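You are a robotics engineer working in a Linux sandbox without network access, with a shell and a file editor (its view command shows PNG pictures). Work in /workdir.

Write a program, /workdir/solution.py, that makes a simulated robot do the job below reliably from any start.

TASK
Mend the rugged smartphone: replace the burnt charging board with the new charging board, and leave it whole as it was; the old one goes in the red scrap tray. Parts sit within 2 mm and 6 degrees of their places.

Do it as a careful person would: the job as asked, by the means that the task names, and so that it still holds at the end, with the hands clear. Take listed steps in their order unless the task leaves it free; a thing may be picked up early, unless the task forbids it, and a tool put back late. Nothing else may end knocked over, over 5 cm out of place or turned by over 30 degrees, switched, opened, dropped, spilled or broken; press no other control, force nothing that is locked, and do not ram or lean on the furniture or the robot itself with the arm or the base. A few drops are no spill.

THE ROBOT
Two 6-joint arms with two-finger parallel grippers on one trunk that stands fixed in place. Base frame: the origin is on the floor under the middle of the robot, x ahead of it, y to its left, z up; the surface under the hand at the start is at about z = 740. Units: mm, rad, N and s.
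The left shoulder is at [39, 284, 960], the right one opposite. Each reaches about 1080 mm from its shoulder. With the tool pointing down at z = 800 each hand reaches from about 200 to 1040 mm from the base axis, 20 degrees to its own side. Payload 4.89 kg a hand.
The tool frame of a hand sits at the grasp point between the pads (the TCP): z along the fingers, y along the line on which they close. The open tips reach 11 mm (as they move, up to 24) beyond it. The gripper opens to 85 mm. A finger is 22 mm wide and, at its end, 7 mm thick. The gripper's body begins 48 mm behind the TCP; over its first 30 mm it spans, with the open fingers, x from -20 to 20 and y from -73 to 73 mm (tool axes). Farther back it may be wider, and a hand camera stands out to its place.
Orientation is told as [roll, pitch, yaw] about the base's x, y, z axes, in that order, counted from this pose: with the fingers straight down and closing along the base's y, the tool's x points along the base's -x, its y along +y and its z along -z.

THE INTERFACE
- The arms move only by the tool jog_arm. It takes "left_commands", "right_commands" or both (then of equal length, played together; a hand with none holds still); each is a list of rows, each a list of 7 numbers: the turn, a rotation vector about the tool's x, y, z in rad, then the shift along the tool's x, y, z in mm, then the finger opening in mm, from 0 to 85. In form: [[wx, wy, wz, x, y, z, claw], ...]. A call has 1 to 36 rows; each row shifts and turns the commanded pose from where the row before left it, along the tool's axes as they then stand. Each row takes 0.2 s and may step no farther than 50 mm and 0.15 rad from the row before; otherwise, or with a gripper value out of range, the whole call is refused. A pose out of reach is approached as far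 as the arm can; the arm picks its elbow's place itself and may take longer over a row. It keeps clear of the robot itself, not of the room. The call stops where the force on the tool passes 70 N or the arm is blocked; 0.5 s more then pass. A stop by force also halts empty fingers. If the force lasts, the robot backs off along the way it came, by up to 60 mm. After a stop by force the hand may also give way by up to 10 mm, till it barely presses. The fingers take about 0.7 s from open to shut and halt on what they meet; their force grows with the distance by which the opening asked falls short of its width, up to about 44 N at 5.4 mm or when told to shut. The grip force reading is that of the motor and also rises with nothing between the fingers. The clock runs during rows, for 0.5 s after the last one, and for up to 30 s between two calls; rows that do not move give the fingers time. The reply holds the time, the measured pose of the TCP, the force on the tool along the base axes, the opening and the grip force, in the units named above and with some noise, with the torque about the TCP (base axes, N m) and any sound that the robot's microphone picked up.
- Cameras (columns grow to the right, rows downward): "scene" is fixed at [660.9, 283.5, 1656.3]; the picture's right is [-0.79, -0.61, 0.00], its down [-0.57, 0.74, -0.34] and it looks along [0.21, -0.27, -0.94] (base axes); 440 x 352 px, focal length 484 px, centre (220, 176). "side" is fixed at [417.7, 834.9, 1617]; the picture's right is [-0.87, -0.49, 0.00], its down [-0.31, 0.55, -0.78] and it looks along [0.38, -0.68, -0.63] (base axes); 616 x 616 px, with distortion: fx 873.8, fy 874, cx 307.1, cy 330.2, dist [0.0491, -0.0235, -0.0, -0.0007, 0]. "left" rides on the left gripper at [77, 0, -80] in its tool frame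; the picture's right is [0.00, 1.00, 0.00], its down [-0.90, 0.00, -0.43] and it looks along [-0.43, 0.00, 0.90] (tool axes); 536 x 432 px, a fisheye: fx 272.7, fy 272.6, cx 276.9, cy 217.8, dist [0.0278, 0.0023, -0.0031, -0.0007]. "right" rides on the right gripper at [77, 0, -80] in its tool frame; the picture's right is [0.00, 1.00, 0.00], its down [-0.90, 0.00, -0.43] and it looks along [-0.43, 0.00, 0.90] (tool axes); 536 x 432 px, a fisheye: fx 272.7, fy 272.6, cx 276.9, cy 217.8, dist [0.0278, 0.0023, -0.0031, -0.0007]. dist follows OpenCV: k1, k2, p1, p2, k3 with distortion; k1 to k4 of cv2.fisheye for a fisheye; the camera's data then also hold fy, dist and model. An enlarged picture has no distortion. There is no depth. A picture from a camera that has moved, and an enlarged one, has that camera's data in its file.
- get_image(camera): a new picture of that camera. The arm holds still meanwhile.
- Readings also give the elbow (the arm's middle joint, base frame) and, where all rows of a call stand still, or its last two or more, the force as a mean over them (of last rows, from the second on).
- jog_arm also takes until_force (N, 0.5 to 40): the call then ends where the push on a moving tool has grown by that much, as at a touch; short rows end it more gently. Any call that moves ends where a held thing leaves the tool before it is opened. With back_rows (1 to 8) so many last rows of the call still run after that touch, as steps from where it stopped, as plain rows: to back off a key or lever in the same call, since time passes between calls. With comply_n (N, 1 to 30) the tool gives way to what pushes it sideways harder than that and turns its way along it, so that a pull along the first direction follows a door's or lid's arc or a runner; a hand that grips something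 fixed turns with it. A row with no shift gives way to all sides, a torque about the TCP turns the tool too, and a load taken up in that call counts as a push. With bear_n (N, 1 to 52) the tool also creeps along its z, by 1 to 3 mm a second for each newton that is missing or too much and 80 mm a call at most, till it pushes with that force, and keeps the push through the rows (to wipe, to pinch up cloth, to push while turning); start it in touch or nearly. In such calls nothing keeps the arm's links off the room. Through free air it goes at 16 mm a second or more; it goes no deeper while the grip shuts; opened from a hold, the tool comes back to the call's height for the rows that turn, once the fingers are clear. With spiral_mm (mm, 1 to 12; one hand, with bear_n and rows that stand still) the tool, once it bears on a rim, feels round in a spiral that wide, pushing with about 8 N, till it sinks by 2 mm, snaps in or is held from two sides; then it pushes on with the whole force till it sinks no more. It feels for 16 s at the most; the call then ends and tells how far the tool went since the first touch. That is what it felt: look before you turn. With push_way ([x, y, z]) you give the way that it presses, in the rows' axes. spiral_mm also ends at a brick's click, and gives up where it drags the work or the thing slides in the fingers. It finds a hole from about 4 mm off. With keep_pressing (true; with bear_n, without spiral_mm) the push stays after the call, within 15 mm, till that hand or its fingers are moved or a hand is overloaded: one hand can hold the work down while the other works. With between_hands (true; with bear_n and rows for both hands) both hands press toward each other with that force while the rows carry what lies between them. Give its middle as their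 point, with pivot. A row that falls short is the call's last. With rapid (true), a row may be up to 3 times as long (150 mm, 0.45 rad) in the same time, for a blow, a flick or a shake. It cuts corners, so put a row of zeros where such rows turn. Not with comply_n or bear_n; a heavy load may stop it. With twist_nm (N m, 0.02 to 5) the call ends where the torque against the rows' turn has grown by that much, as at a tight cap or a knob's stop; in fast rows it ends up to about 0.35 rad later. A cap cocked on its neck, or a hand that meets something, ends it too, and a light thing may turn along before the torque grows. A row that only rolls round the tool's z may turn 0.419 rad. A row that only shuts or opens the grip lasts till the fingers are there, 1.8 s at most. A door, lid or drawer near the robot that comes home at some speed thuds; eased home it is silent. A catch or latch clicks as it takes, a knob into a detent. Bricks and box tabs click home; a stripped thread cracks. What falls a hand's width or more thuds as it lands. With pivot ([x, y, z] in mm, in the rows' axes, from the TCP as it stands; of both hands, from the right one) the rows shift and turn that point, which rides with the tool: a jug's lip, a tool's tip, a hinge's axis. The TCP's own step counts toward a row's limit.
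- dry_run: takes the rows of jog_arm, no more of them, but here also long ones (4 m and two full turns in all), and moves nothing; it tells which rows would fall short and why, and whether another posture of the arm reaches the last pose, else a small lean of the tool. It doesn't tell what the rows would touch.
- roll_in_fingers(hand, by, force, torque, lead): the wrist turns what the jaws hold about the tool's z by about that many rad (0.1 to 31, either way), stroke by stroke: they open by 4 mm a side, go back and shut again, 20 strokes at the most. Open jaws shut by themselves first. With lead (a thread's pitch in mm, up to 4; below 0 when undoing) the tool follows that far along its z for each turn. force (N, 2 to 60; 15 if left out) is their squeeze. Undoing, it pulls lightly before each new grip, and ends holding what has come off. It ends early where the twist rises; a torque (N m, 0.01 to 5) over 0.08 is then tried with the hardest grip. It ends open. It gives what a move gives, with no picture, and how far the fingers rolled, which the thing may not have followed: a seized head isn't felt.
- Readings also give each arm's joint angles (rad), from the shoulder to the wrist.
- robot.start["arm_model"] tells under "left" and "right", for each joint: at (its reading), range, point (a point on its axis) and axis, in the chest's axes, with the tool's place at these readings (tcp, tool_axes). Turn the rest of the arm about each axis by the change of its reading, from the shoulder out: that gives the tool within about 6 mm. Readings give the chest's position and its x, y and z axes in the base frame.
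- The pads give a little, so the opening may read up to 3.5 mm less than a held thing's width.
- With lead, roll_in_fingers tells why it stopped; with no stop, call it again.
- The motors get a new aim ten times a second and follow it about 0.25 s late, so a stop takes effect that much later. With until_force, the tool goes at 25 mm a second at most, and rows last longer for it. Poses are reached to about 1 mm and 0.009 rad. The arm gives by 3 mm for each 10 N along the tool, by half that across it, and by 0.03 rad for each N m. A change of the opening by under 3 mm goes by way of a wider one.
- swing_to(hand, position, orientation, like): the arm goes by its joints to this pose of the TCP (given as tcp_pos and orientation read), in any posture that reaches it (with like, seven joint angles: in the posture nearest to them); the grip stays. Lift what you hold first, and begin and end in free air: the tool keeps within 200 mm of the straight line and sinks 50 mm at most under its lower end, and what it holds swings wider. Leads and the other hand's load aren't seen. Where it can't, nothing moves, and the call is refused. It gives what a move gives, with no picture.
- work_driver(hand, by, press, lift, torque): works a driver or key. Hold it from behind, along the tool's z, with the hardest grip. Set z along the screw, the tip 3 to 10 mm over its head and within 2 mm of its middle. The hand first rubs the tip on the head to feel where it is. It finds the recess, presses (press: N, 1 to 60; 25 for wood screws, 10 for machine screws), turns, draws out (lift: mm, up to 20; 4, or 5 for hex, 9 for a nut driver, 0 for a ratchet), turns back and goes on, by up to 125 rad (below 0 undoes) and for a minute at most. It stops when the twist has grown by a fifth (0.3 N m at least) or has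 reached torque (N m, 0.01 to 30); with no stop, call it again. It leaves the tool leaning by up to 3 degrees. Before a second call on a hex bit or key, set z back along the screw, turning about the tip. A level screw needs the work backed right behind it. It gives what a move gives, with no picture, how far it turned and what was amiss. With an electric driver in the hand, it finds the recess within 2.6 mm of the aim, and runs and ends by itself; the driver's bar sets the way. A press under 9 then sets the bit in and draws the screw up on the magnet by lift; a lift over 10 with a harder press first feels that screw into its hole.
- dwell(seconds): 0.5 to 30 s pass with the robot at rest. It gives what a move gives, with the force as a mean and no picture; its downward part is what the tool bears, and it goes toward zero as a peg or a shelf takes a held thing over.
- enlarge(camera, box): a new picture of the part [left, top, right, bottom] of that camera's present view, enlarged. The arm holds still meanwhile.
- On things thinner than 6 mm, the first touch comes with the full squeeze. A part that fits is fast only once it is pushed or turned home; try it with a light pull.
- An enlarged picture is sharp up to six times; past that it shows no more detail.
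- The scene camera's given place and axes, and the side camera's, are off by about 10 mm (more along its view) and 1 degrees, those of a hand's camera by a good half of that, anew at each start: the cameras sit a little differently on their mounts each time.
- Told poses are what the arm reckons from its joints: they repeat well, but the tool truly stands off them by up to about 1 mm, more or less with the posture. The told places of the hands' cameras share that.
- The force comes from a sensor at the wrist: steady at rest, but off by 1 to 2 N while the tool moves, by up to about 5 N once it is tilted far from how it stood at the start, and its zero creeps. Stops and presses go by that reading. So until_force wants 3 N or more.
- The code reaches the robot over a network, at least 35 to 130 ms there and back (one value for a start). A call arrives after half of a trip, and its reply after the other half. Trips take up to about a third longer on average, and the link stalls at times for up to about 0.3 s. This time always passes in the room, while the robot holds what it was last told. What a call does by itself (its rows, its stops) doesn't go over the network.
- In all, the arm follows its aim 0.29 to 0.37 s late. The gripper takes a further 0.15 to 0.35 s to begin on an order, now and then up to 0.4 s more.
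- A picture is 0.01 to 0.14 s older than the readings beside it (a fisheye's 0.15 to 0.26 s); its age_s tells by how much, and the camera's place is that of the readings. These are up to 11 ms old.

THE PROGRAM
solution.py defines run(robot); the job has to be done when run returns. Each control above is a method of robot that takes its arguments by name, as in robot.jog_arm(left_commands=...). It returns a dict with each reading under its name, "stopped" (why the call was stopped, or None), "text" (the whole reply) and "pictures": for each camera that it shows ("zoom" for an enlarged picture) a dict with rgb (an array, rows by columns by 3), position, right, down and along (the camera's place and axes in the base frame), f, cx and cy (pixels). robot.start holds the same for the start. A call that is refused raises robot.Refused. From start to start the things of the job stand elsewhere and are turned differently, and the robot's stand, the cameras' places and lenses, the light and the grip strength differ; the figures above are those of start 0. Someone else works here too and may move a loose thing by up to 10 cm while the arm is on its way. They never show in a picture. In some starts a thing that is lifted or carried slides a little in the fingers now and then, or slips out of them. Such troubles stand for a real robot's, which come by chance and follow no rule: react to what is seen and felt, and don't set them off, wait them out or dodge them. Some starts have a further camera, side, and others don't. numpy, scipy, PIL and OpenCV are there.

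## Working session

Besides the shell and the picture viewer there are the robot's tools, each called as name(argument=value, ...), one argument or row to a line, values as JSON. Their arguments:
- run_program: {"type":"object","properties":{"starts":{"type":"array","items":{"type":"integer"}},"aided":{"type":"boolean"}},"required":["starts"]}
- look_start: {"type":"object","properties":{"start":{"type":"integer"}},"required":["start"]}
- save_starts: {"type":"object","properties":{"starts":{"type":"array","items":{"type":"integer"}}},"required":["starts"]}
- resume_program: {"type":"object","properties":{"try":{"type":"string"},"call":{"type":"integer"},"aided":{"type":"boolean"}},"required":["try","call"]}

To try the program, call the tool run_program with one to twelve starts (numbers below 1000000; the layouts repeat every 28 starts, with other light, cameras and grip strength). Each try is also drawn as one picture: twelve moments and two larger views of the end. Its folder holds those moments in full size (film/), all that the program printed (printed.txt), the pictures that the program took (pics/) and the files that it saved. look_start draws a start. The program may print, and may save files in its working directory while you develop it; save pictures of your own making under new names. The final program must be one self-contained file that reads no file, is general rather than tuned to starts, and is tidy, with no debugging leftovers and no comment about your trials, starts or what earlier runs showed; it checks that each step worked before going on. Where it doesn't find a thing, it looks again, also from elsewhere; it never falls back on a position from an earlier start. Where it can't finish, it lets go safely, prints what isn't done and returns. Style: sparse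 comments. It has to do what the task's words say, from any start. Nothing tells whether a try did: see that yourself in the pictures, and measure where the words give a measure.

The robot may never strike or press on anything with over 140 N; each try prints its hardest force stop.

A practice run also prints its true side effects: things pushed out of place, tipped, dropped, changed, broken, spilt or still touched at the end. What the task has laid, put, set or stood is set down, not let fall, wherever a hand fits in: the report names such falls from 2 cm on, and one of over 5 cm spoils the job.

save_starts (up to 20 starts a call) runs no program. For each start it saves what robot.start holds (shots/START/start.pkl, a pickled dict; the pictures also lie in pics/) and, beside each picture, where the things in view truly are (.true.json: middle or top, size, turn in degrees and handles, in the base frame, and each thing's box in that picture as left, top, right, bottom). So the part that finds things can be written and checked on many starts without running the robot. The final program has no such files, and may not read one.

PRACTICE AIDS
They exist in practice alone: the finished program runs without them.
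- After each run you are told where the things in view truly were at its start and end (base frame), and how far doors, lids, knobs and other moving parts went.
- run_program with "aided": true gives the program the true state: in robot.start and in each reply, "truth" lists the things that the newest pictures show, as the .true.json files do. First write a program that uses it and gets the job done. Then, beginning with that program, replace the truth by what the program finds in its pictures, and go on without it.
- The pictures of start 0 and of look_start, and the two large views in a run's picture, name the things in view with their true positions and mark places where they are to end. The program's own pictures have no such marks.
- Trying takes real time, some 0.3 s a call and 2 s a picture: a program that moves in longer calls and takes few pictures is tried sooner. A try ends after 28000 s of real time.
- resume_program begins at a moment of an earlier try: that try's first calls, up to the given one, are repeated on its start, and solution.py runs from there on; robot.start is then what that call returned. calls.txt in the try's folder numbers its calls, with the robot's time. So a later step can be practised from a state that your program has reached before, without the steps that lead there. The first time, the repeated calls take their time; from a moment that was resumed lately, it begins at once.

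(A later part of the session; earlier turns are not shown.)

View /workdir/start0/pics/000_scene.png

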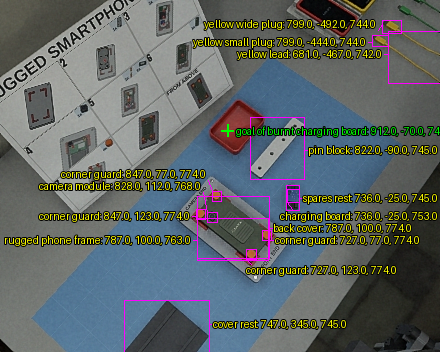

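```bash
cd /workdir; cat dev/mont.py; ls runs/015_start0/pics | head -70; python3 -c "
import pickle
d=pickle.load(open('runs/015_start0/data.pkl','rb'))
for l in d['log']:
    print(l['tag'], l['p'], list(l.get('pic',{}).keys()) if l['tag'] in ('high','y0') else '')
for t in d['truth']: print(t)
"
```

```text
import sys, cv2, numpy as np
out=sys.argv[1]; cols=int(sys.argv[2]); size=int(sys.argv[3])
ims=[]
for f in sys.argv[4:]:
    im=cv2.imread(f)
    s=size/max(im.shape[:2])
    im=cv2.resize(im,None,fx=s,fy=s,interpolation=cv2.INTER_AREA if s<1 else cv2.INTER_CUBIC)
    c=np.zeros((size,size,3),np.uint8); c[:im.shape[0],:im.shape[1]]=im[:size,:size]
    cv2.putText(c,f.split('/')[-1][:-4],(4,14),0,0.5,(0,255,255),1)
    ims.append(c)
while len(ims)%cols: ims.append(np.zeros((size,size,3),np.uint8))
cv2.imwrite(out,np.vstack([np.hstack(ims[i:i+cols]) for i in range(0,len(ims),cols)]))
000_left.json
000_left.png
000_right.json
000_right.png
000_scene.json
000_scene.png
000_side.json
000_side.png
002_left.json
002_left.png
004_left.json
004_left.png
007_zoom.json
007_zoom.png
008_zoom.json
008_zoom.png
009_zoom.json
009_zoom.png
011_zoom.json
011_zoom.png
012_zoom.json
012_zoom.png
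013_zoom.json
013_zoom.png
016_zoom.json
016_zoom.png
018_zoom.json
018_zoom.png
019_zoom.json
019_zoom.png
020_zoom.json
020_zoom.png
023_zoom.json
023_zoom.png
025_zoom.json
025_zoom.png
027_zoom.json
027_zoom.png
028_zoom.json
028_zoom.png
030_zoom.json
030_zoom.png
032_zoom.json
032_zoom.png
034_zoom.json
034_zoom.png
037_zoom.json
037_zoom.png
039_zoom.json
039_zoom.png
042_zoom.json
042_zoom.png
049_zoom.json
049_zoom.png
052_zoom.json
052_zoom.png
055_zoom.json
055_zoom.png
059_zoom.json
059_zoom.png
062_zoom.json
062_zoom.png
high [726.7  39.9 999.4] ['position', 'right', 'down', 'along', 'f', 'cx', 'cy', 'fy', 'dist', 'model', 'age_s', 'rgb']
high2 [727.2 -40.1 930.1] 
y0 [787.4 100.4 849.8] ['position', 'right', 'down', 'along', 'f', 'cx', 'cy', 'age_s', 'rgb']
y0a [787.4 100.4 849.8] 
y0b [787.4 100.4 849.8] 
y90 [787.3 100.1 849.8] 
y90a [787.3 100.1 849.8] 
y90b [787.3 100.1 849.8] 
y45 [787.3 100.1 849.9] 
y-90 [787.4 100.2 849.9] 
y-90a [787.4 100.2 849.9] 
y-90b [787.4 100.2 849.9] 
y-160 [787.4 100.2 849.9] 
low [817.2 100.2 819.6] 
lowa [817.2 100.2 819.6] 
lowb [817.2 100.2 819.6] 
l [807.2 159.5 850. ] 
r [787.1  50.  849.8] 
lean [836.8 100.1 859.6] 
in [737.4 100.  850.3] 
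roll [786.2 100.1 849.9] 
up [787.1 100.  919.6] 
touch [787.1 100.1 803.4] 
fingers [766.8 229.8 829.6] 
fingers85 [766.8 229.7 829.6] 
b0 [735.9 -25.5 809.9] 
b1 [765.7 -25.  829.3] 
b2 [745.1 -25.2 810.1] 
{'name': 'charging board', 'centre': [736.0, -25.0, 753.0], 'size': [26.0, 22.0, 5.0], 'yaw': -55.0, 'tilt': 0, 'foot_top_z': [751.0, 756.0]}
{'name': 'back cover', 'centre': [787.0, 100.0, 774.0], 'size': [62.0, 136.0, 10.0], 'yaw': -90.0, 'tilt': 0, 'foot_top_z': [769.0, 779.0]}
{'name': 'rugged phone frame', 'centre': [787.0, 100.0, 763.0], 'size': [62.0, 136.0, 18.0], 'yaw': -90.0, 'tilt': 0, 'foot_top_z': [754.0, 772.0]}
{'name': 'camera module', 'centre': [828.0, 112.0, 768.0], 'size': [14.0, 14.0, 9.0], 'yaw': -90.0, 'tilt': 0, 'foot_top_z': [763.0, 772.0]}
{'name': 'corner guard', 'centre': [847.0, 123.0, 774.0], 'size': [15.0, 15.0, 15.0], 'yaw': -90.0, 'tilt': 0, 'foot_top_z': [766.0, 781.0]}
{'name': 'corner guard', 'centre': [847.0, 77.0, 774.0], 'size': [15.0, 15.0, 15.0], 'yaw': -90.0, 'tilt': 0, 'foot_top_z': [766.0, 781.0]}
{'name': 'corner guard', 'centre': [727.0, 123.0, 774.0], 'size': [15.0, 15.0, 15.0], 'yaw': -90.0, 'tilt': 0, 'foot_top_z': [766.0, 781.0]}
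{'name': 'corner guard', 'centre': [727.0, 77.0, 774.0], 'size': [15.0, 15.0, 15.0], 'yaw': -90.0, 'tilt': 0, 'foot_top_z': [766.0, 781.0]}
{'name': 'red scrap tray', 'top': [912.0, -70.0, 744.0], 'size': [94.0, 69.0], 'yaw': -90.0}
{'name': 'spares rest', 'centre': [736.0, -25.0, 745.0], 'size': [50.0, 24.0, 11.0], 'yaw': -55.0, 'tilt': 0, 'foot_top_z': [740.0, 751.0]}
{'name': 'yellow lead', 'centre': [681.0, -467.0, 742.0], 'corners': [[779.0, -492.0, 744.0], [781.0, -444.0, 744.0], [601.0, -449.0, 742.0], [604.0, -486.0, 742.0]], 'top_z': 744.0}
{'name': 'pin block', 'centre': [822.0, -90.0, 745.0], 'size': [150.0, 30.0, 10.0], 'yaw': -90.0, 'tilt': 0, 'foot_top_z': [740.0, 750.0]}
{'name': 'cover rest', 'centre': [747.0, 345.0, 745.0], 'size': [130.0, 100.0, 11.0], 'yaw': -90.0, 'tilt': 0, 'foot_top_z': [740.0, 751.0]}
{'name': 'yellow small plug', 'centre': [799.0, -444.0, 744.0], 'size': [13.0, 8.0, 38.0], 'yaw': -90.0, 'tilt': 90, 'foot_top_z': [740.0, 748.0]}
{'name': 'yellow wide plug', 'centre': [799.0, -492.0, 744.0], 'size': [16.0, 9.0, 43.0], 'yaw': -90.0, 'tilt': 90, 'foot_top_z': [740.0, 749.0]}
```

```bash
cd /workdir; mkdir -p tmp; cat > dev/dump.py <<'E'
import pickle,sys,cv2,numpy as np
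def montage(ims,cols,size=None):
    out=[]
    for im in ims:
        if size: im=cv2.resize(im,(size,int(size*im.shape[0]/im.shape[1])),interpolation=cv2.INTER_AREA)
        out.append(im)
    h=max(i.shape[0] for i in out); w=max(i.shape[1] for i in out)
    rows=(len(out)+cols-1)//cols
    M=np.zeros((rows*h,cols*w,3),np.uint8)
    for k,i in enumerate(out):
        if i.ndim==2: i=np.dstack([i]*3)
        M[k//cols*h:k//cols*h+i.shape[0],k%cols*w:k%cols*w+i.shape[1]]=i
    return M
def save(name,rgb): cv2.imwrite(name,np.ascontiguousarray(rgb[...,::-1]))
def load(s): return pickle.load(open(f'/workdir/runs/015_start{s}/data.pkl','rb'))
if __name__=='__main__':
    tags=sys.argv[2].split(','); ims=[]
    for s in map(int,sys.argv[1].split(',')):
        d=load(s)
        for t in tags:
            ims+= [l['pic']['rgb'] for l in d['log'] if l['tag']==t]
    save('/workdir/tmp/m.png',montage(ims,int(sys.argv[3]),int(sys.argv[4])))
E
python3 dev/dump.py 0,3,9,13,15,24 high 3 536
```

```text
(no output)
```

View /workdir/tmp/m.png

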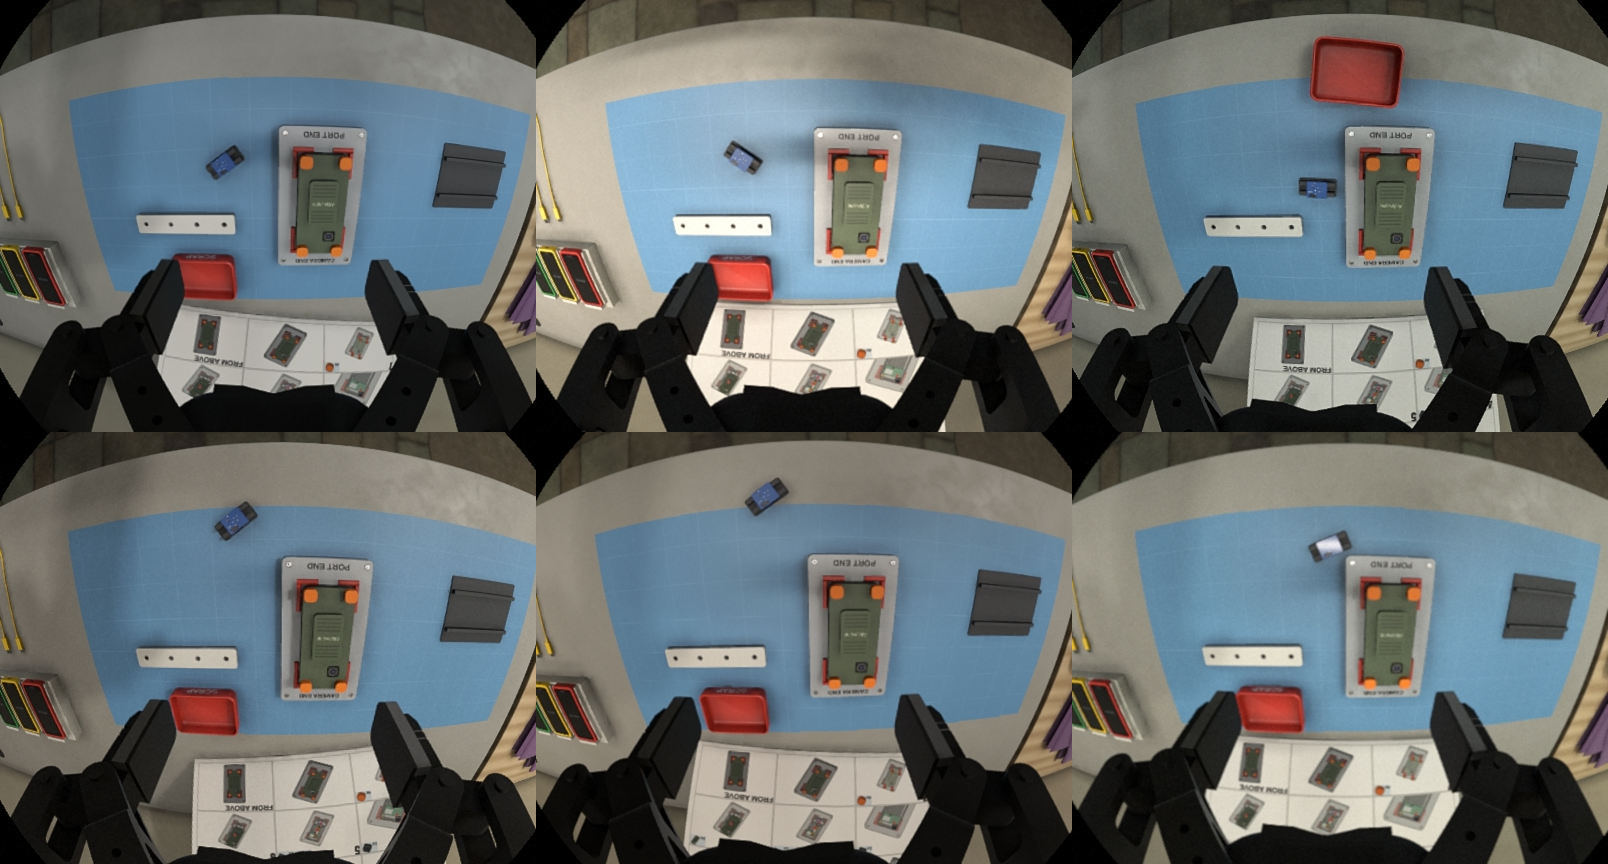

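```bash
cd /workdir; python3 dev/dump.py 0,24 y0,y90,y-90,low,lowa,fingers 3 536; cp tmp/m.png tmp/m1.png; ls runs/0{07,08,09,10,11,12,13}_start18/pics/*.png | grep -v 000_
```

```text
runs/007_start18/pics/052_zoom.png
runs/007_start18/pics/055_zoom.png
runs/007_start18/pics/066_left.png
runs/007_start18/pics/067_zoom.png
runs/007_start18/pics/075_left.png
runs/007_start18/pics/077_zoom.png
runs/007_start18/pics/079_zoom.png
runs/008_start18/pics/080_zoom.png
runs/008_start18/pics/082_zoom.png
runs/008_start18/pics/085_zoom.png
runs/008_start18/pics/087_zoom.png
runs/008_start18/pics/088_zoom.png
runs/008_start18/pics/092_zoom.png
runs/008_start18/pics/095_zoom.png
runs/008_start18/pics/098_zoom.png
runs/008_start18/pics/100_zoom.png
runs/009_start18/pics/090_zoom.png
runs/009_start18/pics/096_zoom.png
runs/009_start18/pics/104_zoom.png
runs/009_start18/pics/112_zoom.png
runs/009_start18/pics/119_zoom.png
runs/009_start18/pics/127_zoom.png
runs/009_start18/pics/129_zoom.png
runs/009_start18/pics/141_zoom.png
runs/009_start18/pics/144_zoom.png
runs/010_start18/pics/130_zoom.png
runs/010_start18/pics/137_zoom.png
runs/010_start18/pics/139_zoom.png
runs/010_start18/pics/148_zoom.png
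runs/010_start18/pics/149_zoom.png
runs/010_start18/pics/151_zoom.png
runs/010_start18/pics/153_zoom.png
runs/011_start18/pics/172_zoom.png
runs/011_start18/pics/186_zoom.png
runs/011_start18/pics/200_zoom.png
runs/012_start18/pics/180_zoom.png
runs/012_start18/pics/186_zoom.png
runs/012_start18/pics/208_zoom.png
runs/012_start18/pics/239_zoom.png
runs/012_start18/pics/268_zoom.png
runs/012_start18/pics/298_zoom.png
runs/012_start18/pics/329_zoom.png
runs/013_start18/pics/187_zoom.png
```

View /workdir/tmp/m1.png

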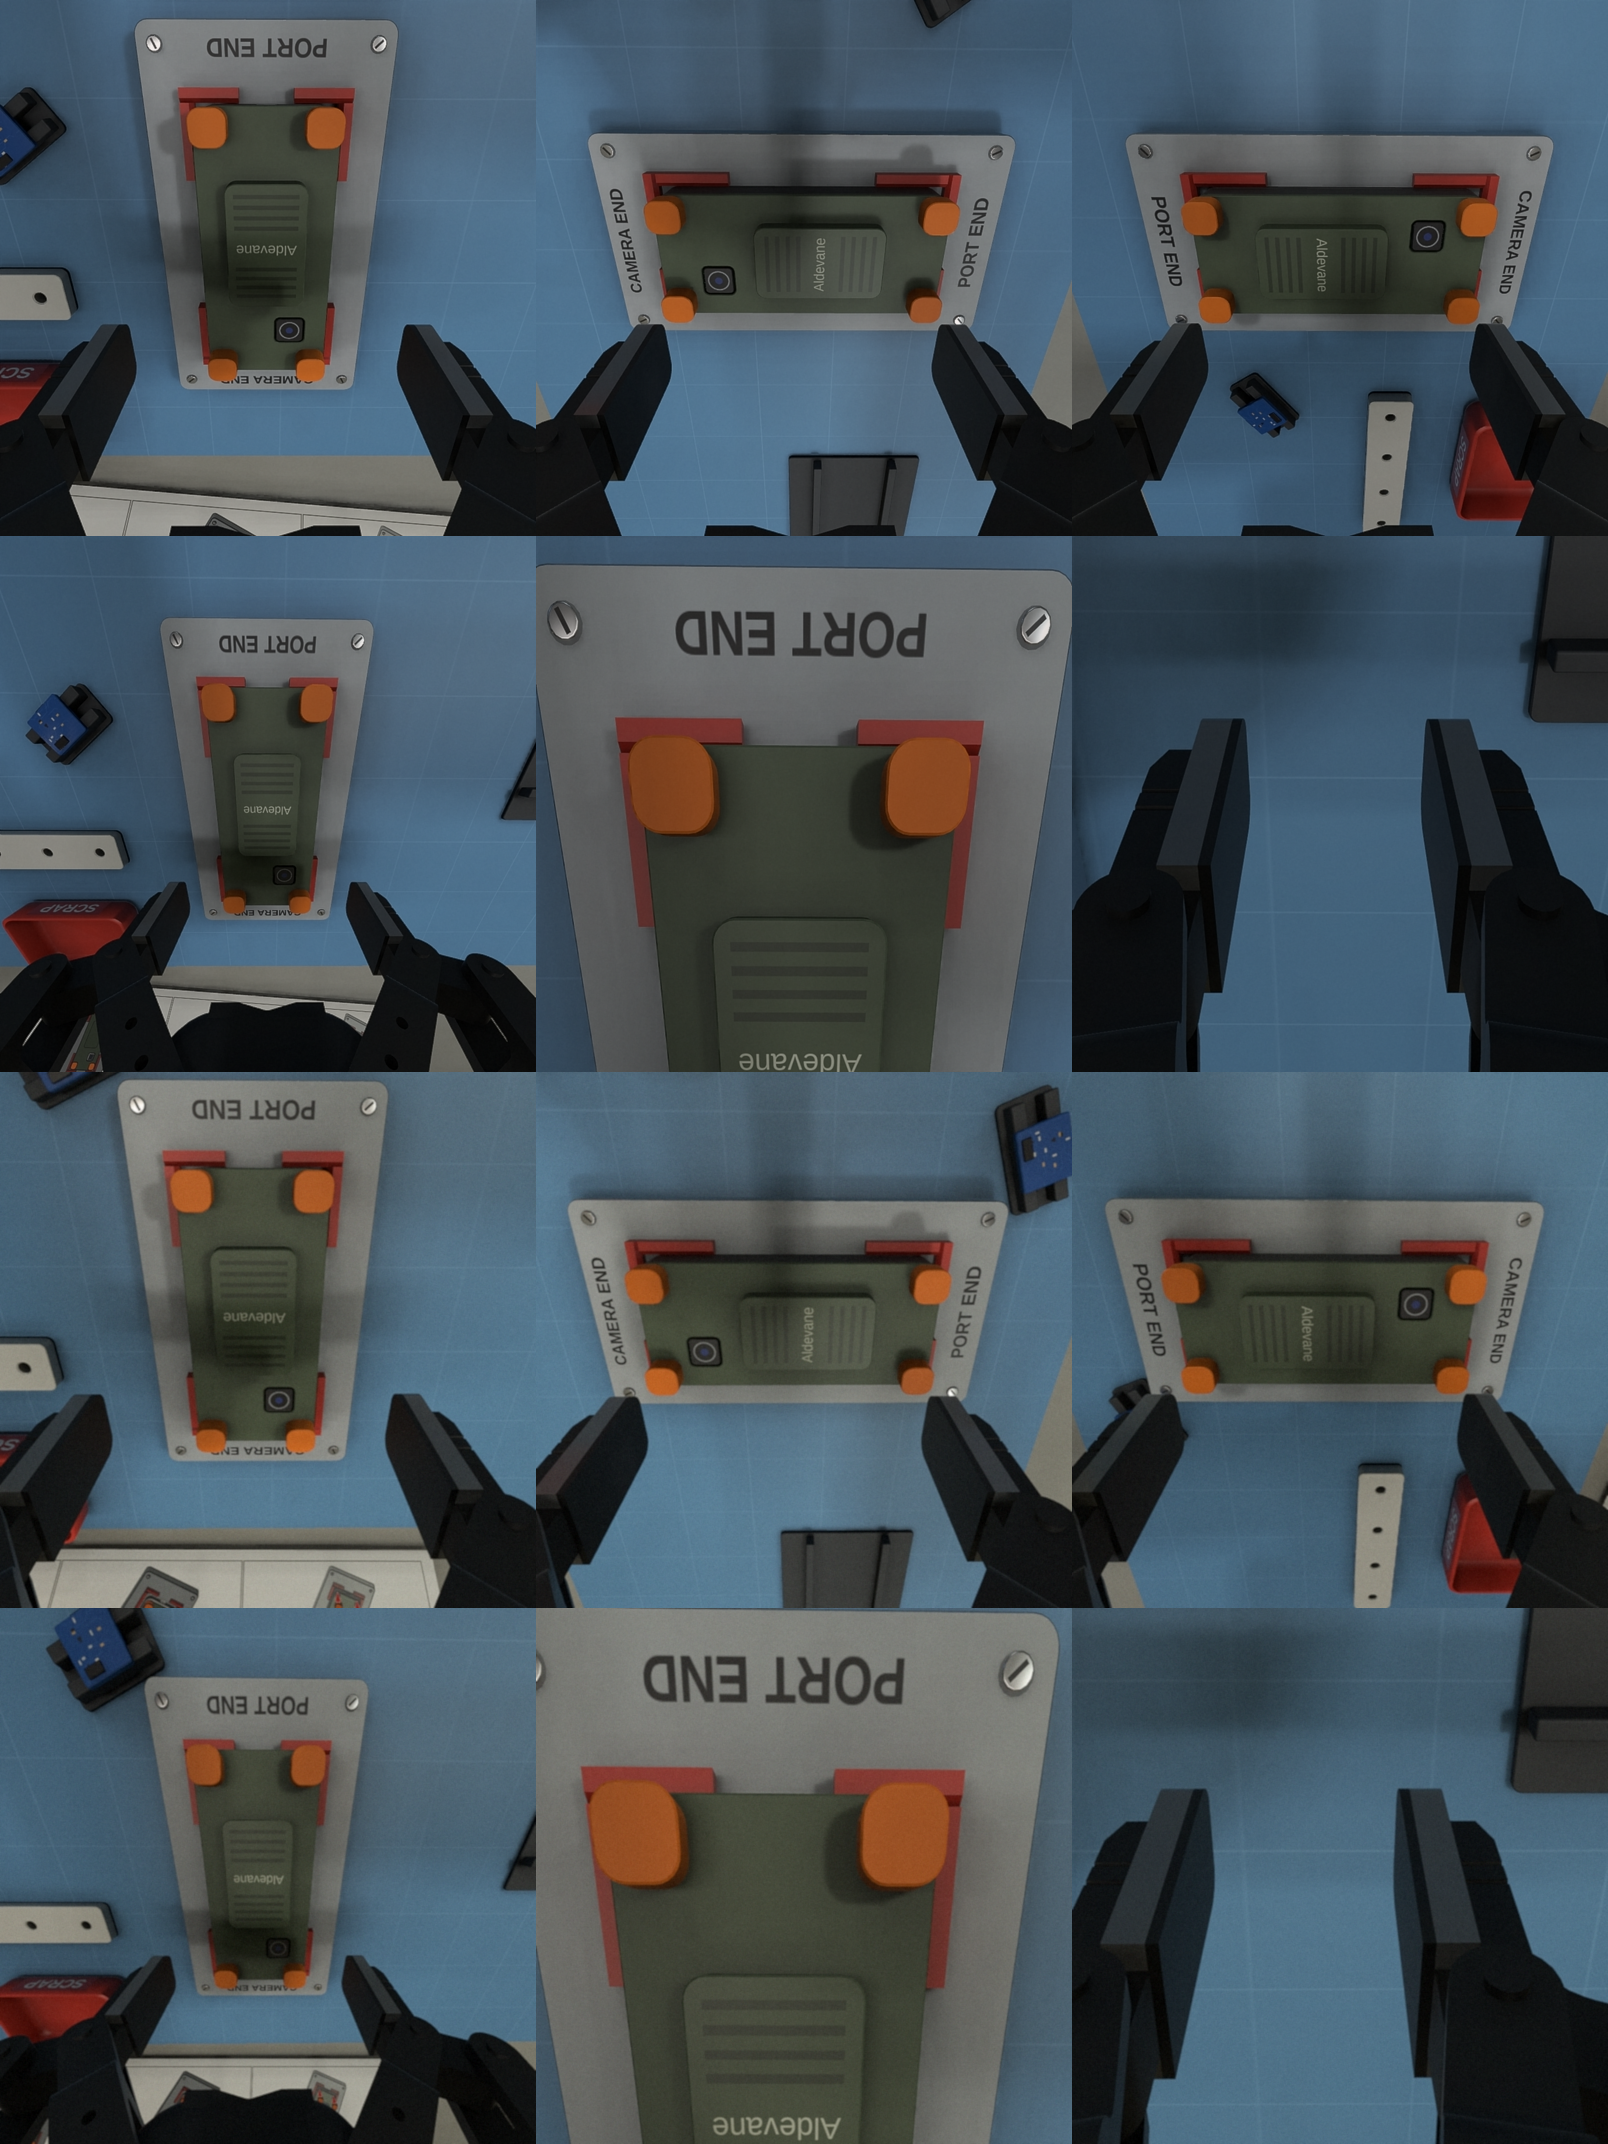

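```bash
cd /workdir; python3 dev/mont.py tmp/m1.png 3 536 runs/007_start18/pics/{052,055,067,077,079}_zoom.png runs/009_start18/pics/{090,096,104,112,119,127,129}_zoom.png; python3 dev/mont.py tmp/m2.png 3 536 runs/010_start18/pics/{130,137,139,148,151,153}_zoom.png runs/012_start18/pics/{180,208,239,268,298,329}_zoom.png
```

```text
(no output)
```

View /workdir/tmp/m1.png

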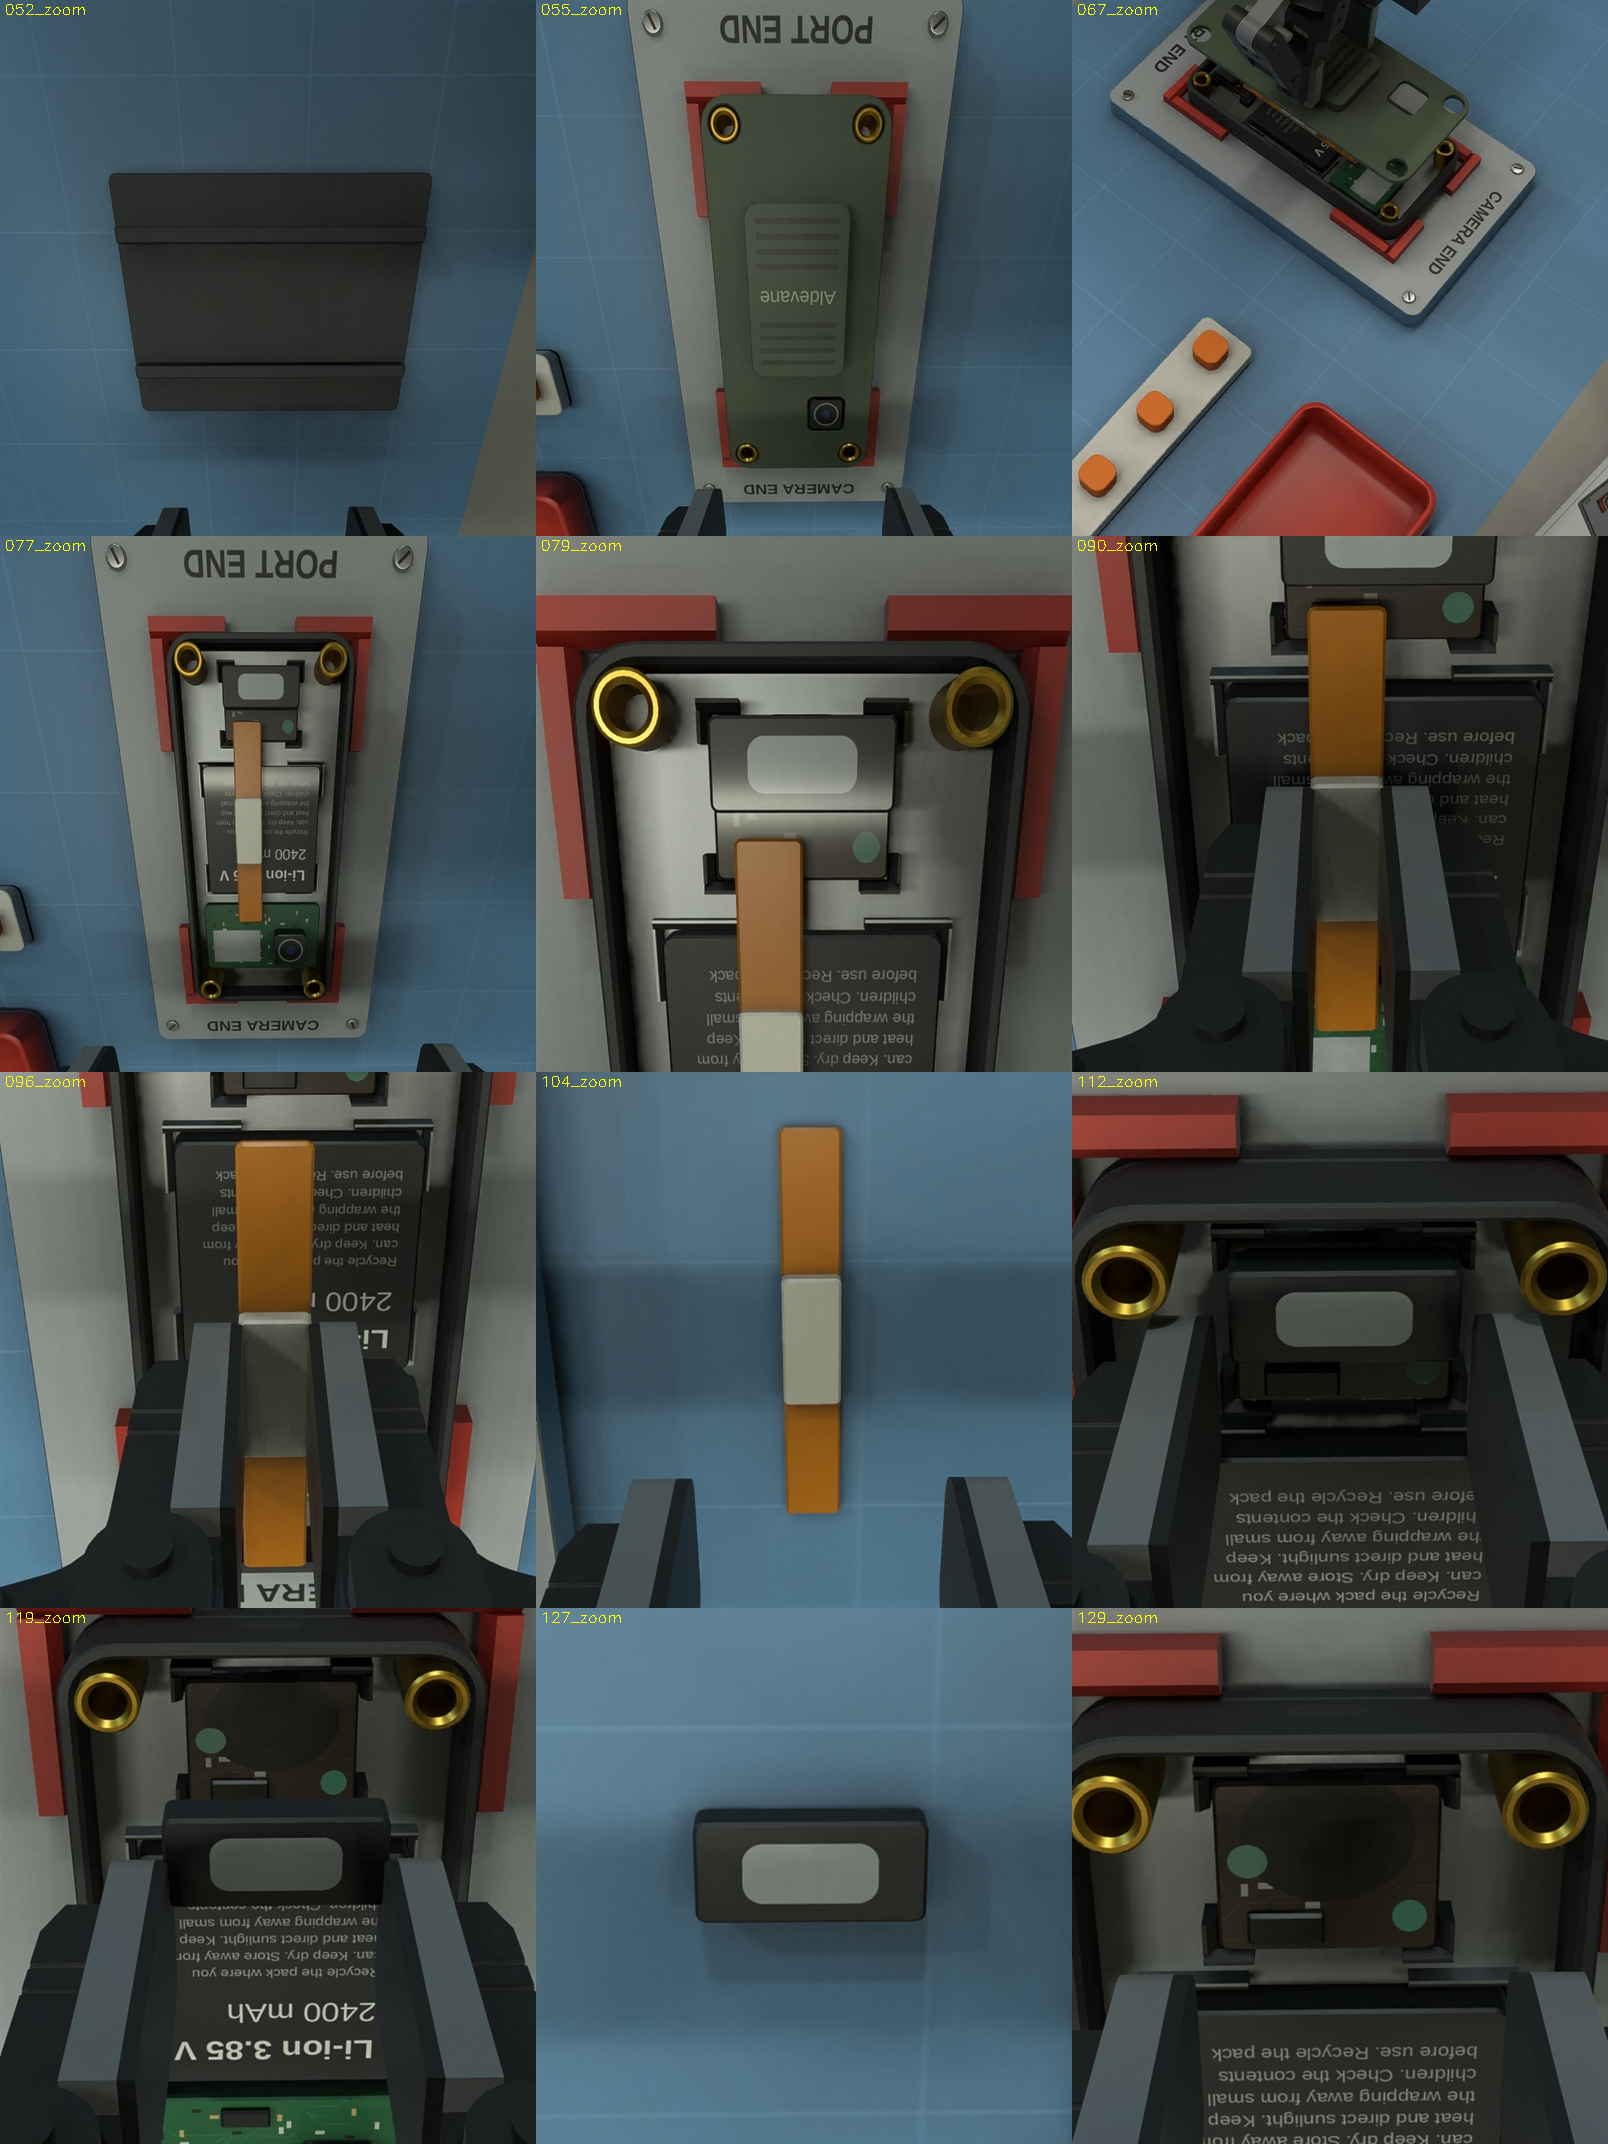

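View /workdir/tmp/m2.png

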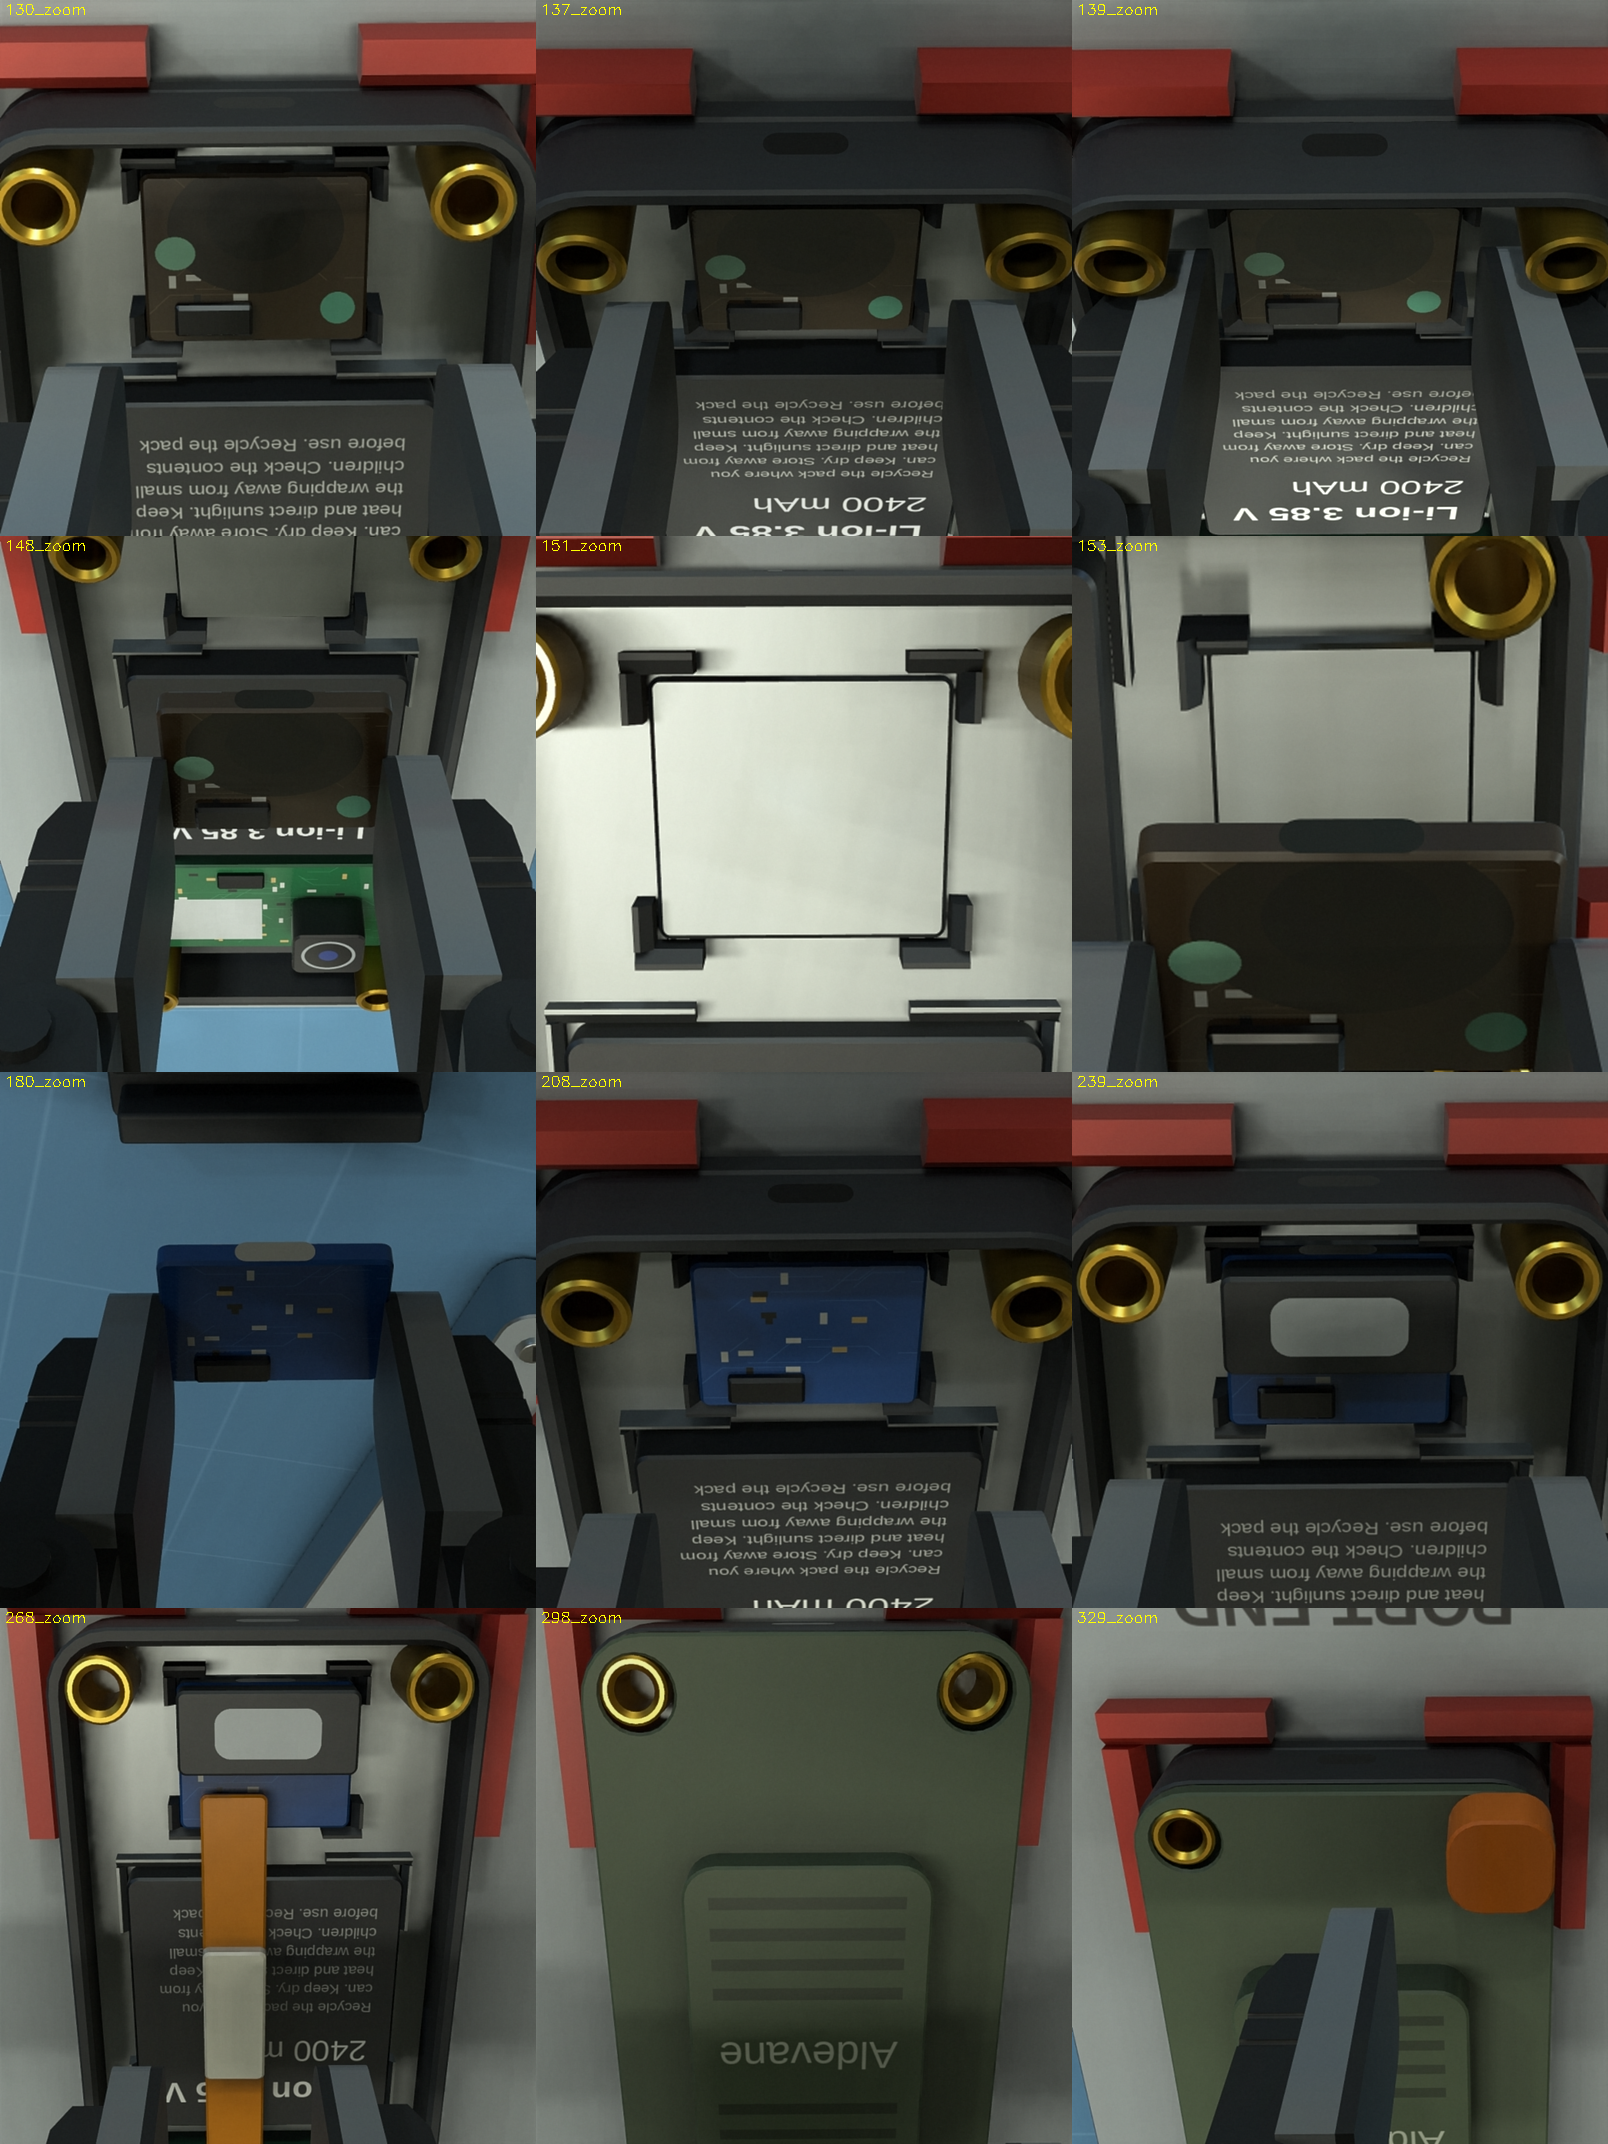

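```bash
cd /workdir; cat > dev/col.py <<'E'
import pickle,numpy as np,cv2,sys
sys.path.insert(0,'dev')
from dump import *
def proj(p,P):
    A=np.array([p['right'],p['down'],p['along']]); v=(np.atleast_2d(P)-p['position'])@A.T
    if p.get('model')=='fisheye' or (p.get('dist') is not None and len(p['dist'])==4):
        r=np.hypot(v[:,0],v[:,1]); th=np.arctan2(r,v[:,2]); k=p['dist']; d=th*(1+k[0]*th**2+k[1]*th**4+k[2]*th**6+k[3]*th**8)/r
        return np.c_[p['cx']+p['f']*d*v[:,0],p['cy']+p['fy']*d*v[:,1]]
    return np.c_[p['cx']+p['f']*v[:,0]/v[:,2],p['cy']+p['f']*v[:,1]/v[:,2]]
for s in range(28):
    st=pickle.load(open(f'shots/{s}/start.pkl','rb'))
    p=st['pictures']['left']; im=p['rgb']
    hsv=cv2.cvtColor(im,cv2.COLOR_RGB2HSV_FULL)
    m=(abs(hsv[...,0]*360./256-207)<15)&(hsv[...,1]>70)&(hsv[...,2]>60)
    print(s,st['left_tcp_pos'],np.median(im[m],0),m.sum(),p.get('model'),round(p['f'],1),p['cx'],p['cy'],list(st['pictures']))
E
python3 dev/col.py; python3 -c "
import pickle
d=pickle.load(open('runs/015_start0/data.pkl','rb'))
for l in d['log'][:6]:
    print({k:v for k,v in l['pic'].items() if k!='rgb'}, l['keys'][:8])
"
```

```text
0 [517.8, 214.5, 1057.2] [ 93. 133. 164.] 28762 fisheye 272.7 276.9 217.8 ['scene', 'right', 'left', 'side']
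1 [655.9, 305.1, 1076.0] [ 79. 118. 148.] 36221 fisheye 272.7 276.9 217.8 ['scene', 'right', 'left', 'side']
2 [651.9, 441.8, 1065.1] [103. 146. 179.] 32019 fisheye 272.7 276.9 217.8 ['scene', 'right', 'left', 'side']
3 [551.1, 276.7, 1072.0] [153. 201. 234.] 25022 fisheye 272.7 276.9 217.8 ['scene', 'right', 'left', 'side']
4 [552.0, 224.4, 1022.7] [101. 142. 165.] 34996 fisheye 272.7 276.9 217.8 ['scene', 'right', 'left', 'side']
5 [635.9, 307.4, 1087.7] [ 99. 144. 169.] 33012 fisheye 272.7 276.9 217.8 ['scene', 'right', 'left', 'side']
6 [631.2, 324.7, 1062.4] [123. 171. 202.] 29768 fisheye 272.7 276.9 217.8 ['scene', 'right', 'left', 'side']
7 [585.0, 414.7, 989.7] [ 91. 125. 145.] 32072 fisheye 272.7 276.9 217.8 ['scene', 'right', 'left', 'side']
8 [655.2, 343.6, 1071.4] [ 98. 132. 158.] 41414 fisheye 272.7 276.9 217.8 ['scene', 'right', 'left', 'side']
9 [623.1, 413.5, 1001.4] [107. 155. 186.] 30030 fisheye 272.7 276.9 217.8 ['scene', 'right', 'left', 'side']
10 [637.5, 310.0, 987.4] [105. 144. 166.] 40376 fisheye 272.7 276.9 217.8 ['scene', 'right', 'left', 'side']
11 [609.2, 338.3, 1083.3] [100. 139. 161.] 33372 fisheye 272.7 276.9 217.8 ['scene', 'right', 'left', 'side']
12 [645.7, 294.7, 1049.5] [128. 179. 216.] 35772 fisheye 272.7 276.9 217.8 ['scene', 'right', 'left', 'side']
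13 [558.4, 240.6, 1060.6] [103. 143. 171.] 28380 fisheye 272.7 276.9 217.8 ['scene', 'right', 'left', 'side']
14 [669.4, 296.0, 1053.0] [ 89. 129. 160.] 40677 fisheye 272.7 276.9 217.8 ['scene', 'right', 'left', 'side']
15 [562.9, 374.7, 999.2] [104. 144. 172.] 32764 fisheye 272.7 276.9 217.8 ['scene', 'right', 'left', 'side']
16 [532.9, 266.7, 1077.5] [ 93. 137. 165.] 24818 fisheye 272.7 276.9 217.8 ['scene', 'right', 'left', 'side']
17 [586.0, 318.6, 1085.3] [102. 139. 168.] 33540 fisheye 272.7 276.9 217.8 ['scene', 'right', 'left', 'side']
18 [586.2, 343.7, 1046.9] [ 89. 127. 146.] 39495 fisheye 272.7 276.9 217.8 ['scene', 'right', 'left', 'side']
19 [564.3, 271.2, 1004.6] [106. 144. 168.] 35435 fisheye 272.7 276.9 217.8 ['scene', 'right', 'left', 'side']
20 [644.6, 481.4, 1069.3] [ 92. 130. 163.] 32984 fisheye 272.7 276.9 217.8 ['scene', 'right', 'left', 'side']
21 [520.4, 291.7, 1057.3] [109. 156. 186.] 24381 fisheye 272.7 276.9 217.8 ['scene', 'right', 'left', 'side']
22 [630.3, 352.7, 986.3] [116. 175. 223.] 37005 fisheye 272.7 276.9 217.8 ['scene', 'right', 'left', 'side']
23 [528.9, 327.0, 1055.9] [108. 151. 175.] 25960 fisheye 272.7 276.9 217.8 ['scene', 'right', 'left', 'side']
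24 [520.8, 291.3, 1024.5] [ 93. 132. 156.] 30692 fisheye 272.7 276.9 217.8 ['scene', 'right', 'left', 'side']
25 [681.1, 291.1, 1051.7] [104. 151. 177.] 42125 fisheye 272.7 276.9 217.8 ['scene', 'right', 'left', 'side']
26 [507.1, 238.6, 1088.8] [ 93. 159. 212.] 32972 fisheye 272.7 276.9 217.8 ['scene', 'right', 'left', 'side']
27 [682.5, 264.1, 1059.8] [103. 141. 166.] 42732 fisheye 272.7 276.9 217.8 ['scene', 'right', 'left', 'side']
{'position': array([ 649.8,   39.7, 1078.9]), 'right': array([ 0.0014,  1.    , -0.001 ]), 'down': array([ 9.034e-01, -8.000e-04,  4.286e-01]), 'along': array([ 0.4286, -0.0014, -0.9034]), 'f': 272.7, 'cx': 276.9, 'cy': 217.8, 'fy': 272.6, 'dist': array([ 0.0278,  0.0023, -0.0031, -0.0007]), 'model': 'fisheye', 'age_s': 0.197} ['stopped', 'text', 'taken', 'truth', 'pictures']
{'position': array([ 649.9,  -40.1, 1009.3]), 'right': array([ 1.6e-03,  1.0e+00, -8.0e-04]), 'down': array([ 0.9031, -0.0011,  0.4294]), 'along': array([ 0.4294, -0.0014, -0.9031]), 'f': 272.7, 'cx': 276.9, 'cy': 217.8, 'fy': 272.6, 'dist': array([ 0.0278,  0.0023, -0.0031, -0.0007]), 'model': 'fisheye', 'age_s': 0.186} ['stopped', 'text', 'taken', 'truth', 'pictures']
{'position': array([710.4, 100.5, 929.4]), 'right': array([ 0.0011,  1.    , -0.0026]), 'down': array([9.030e-01, 1.000e-04, 4.296e-01]), 'along': array([ 0.4296, -0.0028, -0.903 ]), 'f': 373.2, 'cx': 269.7, 'cy': 264.1, 'age_s': 0.185} ['stopped', 'text', '1.37 times; it has an f, cx and cy of its own', 'truth', 'pictures']
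{'position': array([710.4, 100.4, 929.3]), 'right': array([ 0.001 ,  1.    , -0.0021]), 'down': array([0.9029, 0.    , 0.4298]), 'along': array([ 0.4298, -0.0024, -0.9029]), 'f': 814.8, 'cx': 271.2, 'cy': 559.0, 'age_s': 0.191} ['stopped', 'text', '2.99 times; it has an f, cx and cy of its own', 'truth', 'pictures']
{'position': array([710.3, 100.3, 929.4]), 'right': array([ 0.0011,  1.    , -0.0019]), 'down': array([ 9.028e-01, -2.000e-04,  4.300e-01]), 'along': array([ 0.43  , -0.0022, -0.9028]), 'f': 1118.4, 'cx': 272.0, 'cy': -33.6, 'age_s': 0.185} ['stopped', 'text', '4.10 times; it has an f, cx and cy of its own', 'truth', 'pictures']
{'position': array([787.3,  23.1, 929.6]), 'right': array([-1.    , -0.001 ,  0.0022]), 'down': array([1.000e-04, 9.033e-01, 4.290e-01]), 'along': array([-0.0024,  0.429 , -0.9033]), 'f': 372.6, 'cx': 268.7, 'cy': 264.1, 'age_s': 0.195} ['stopped', 'text', '1.37 times; it has an f, cx and cy of its own', 'truth', 'pictures']
```

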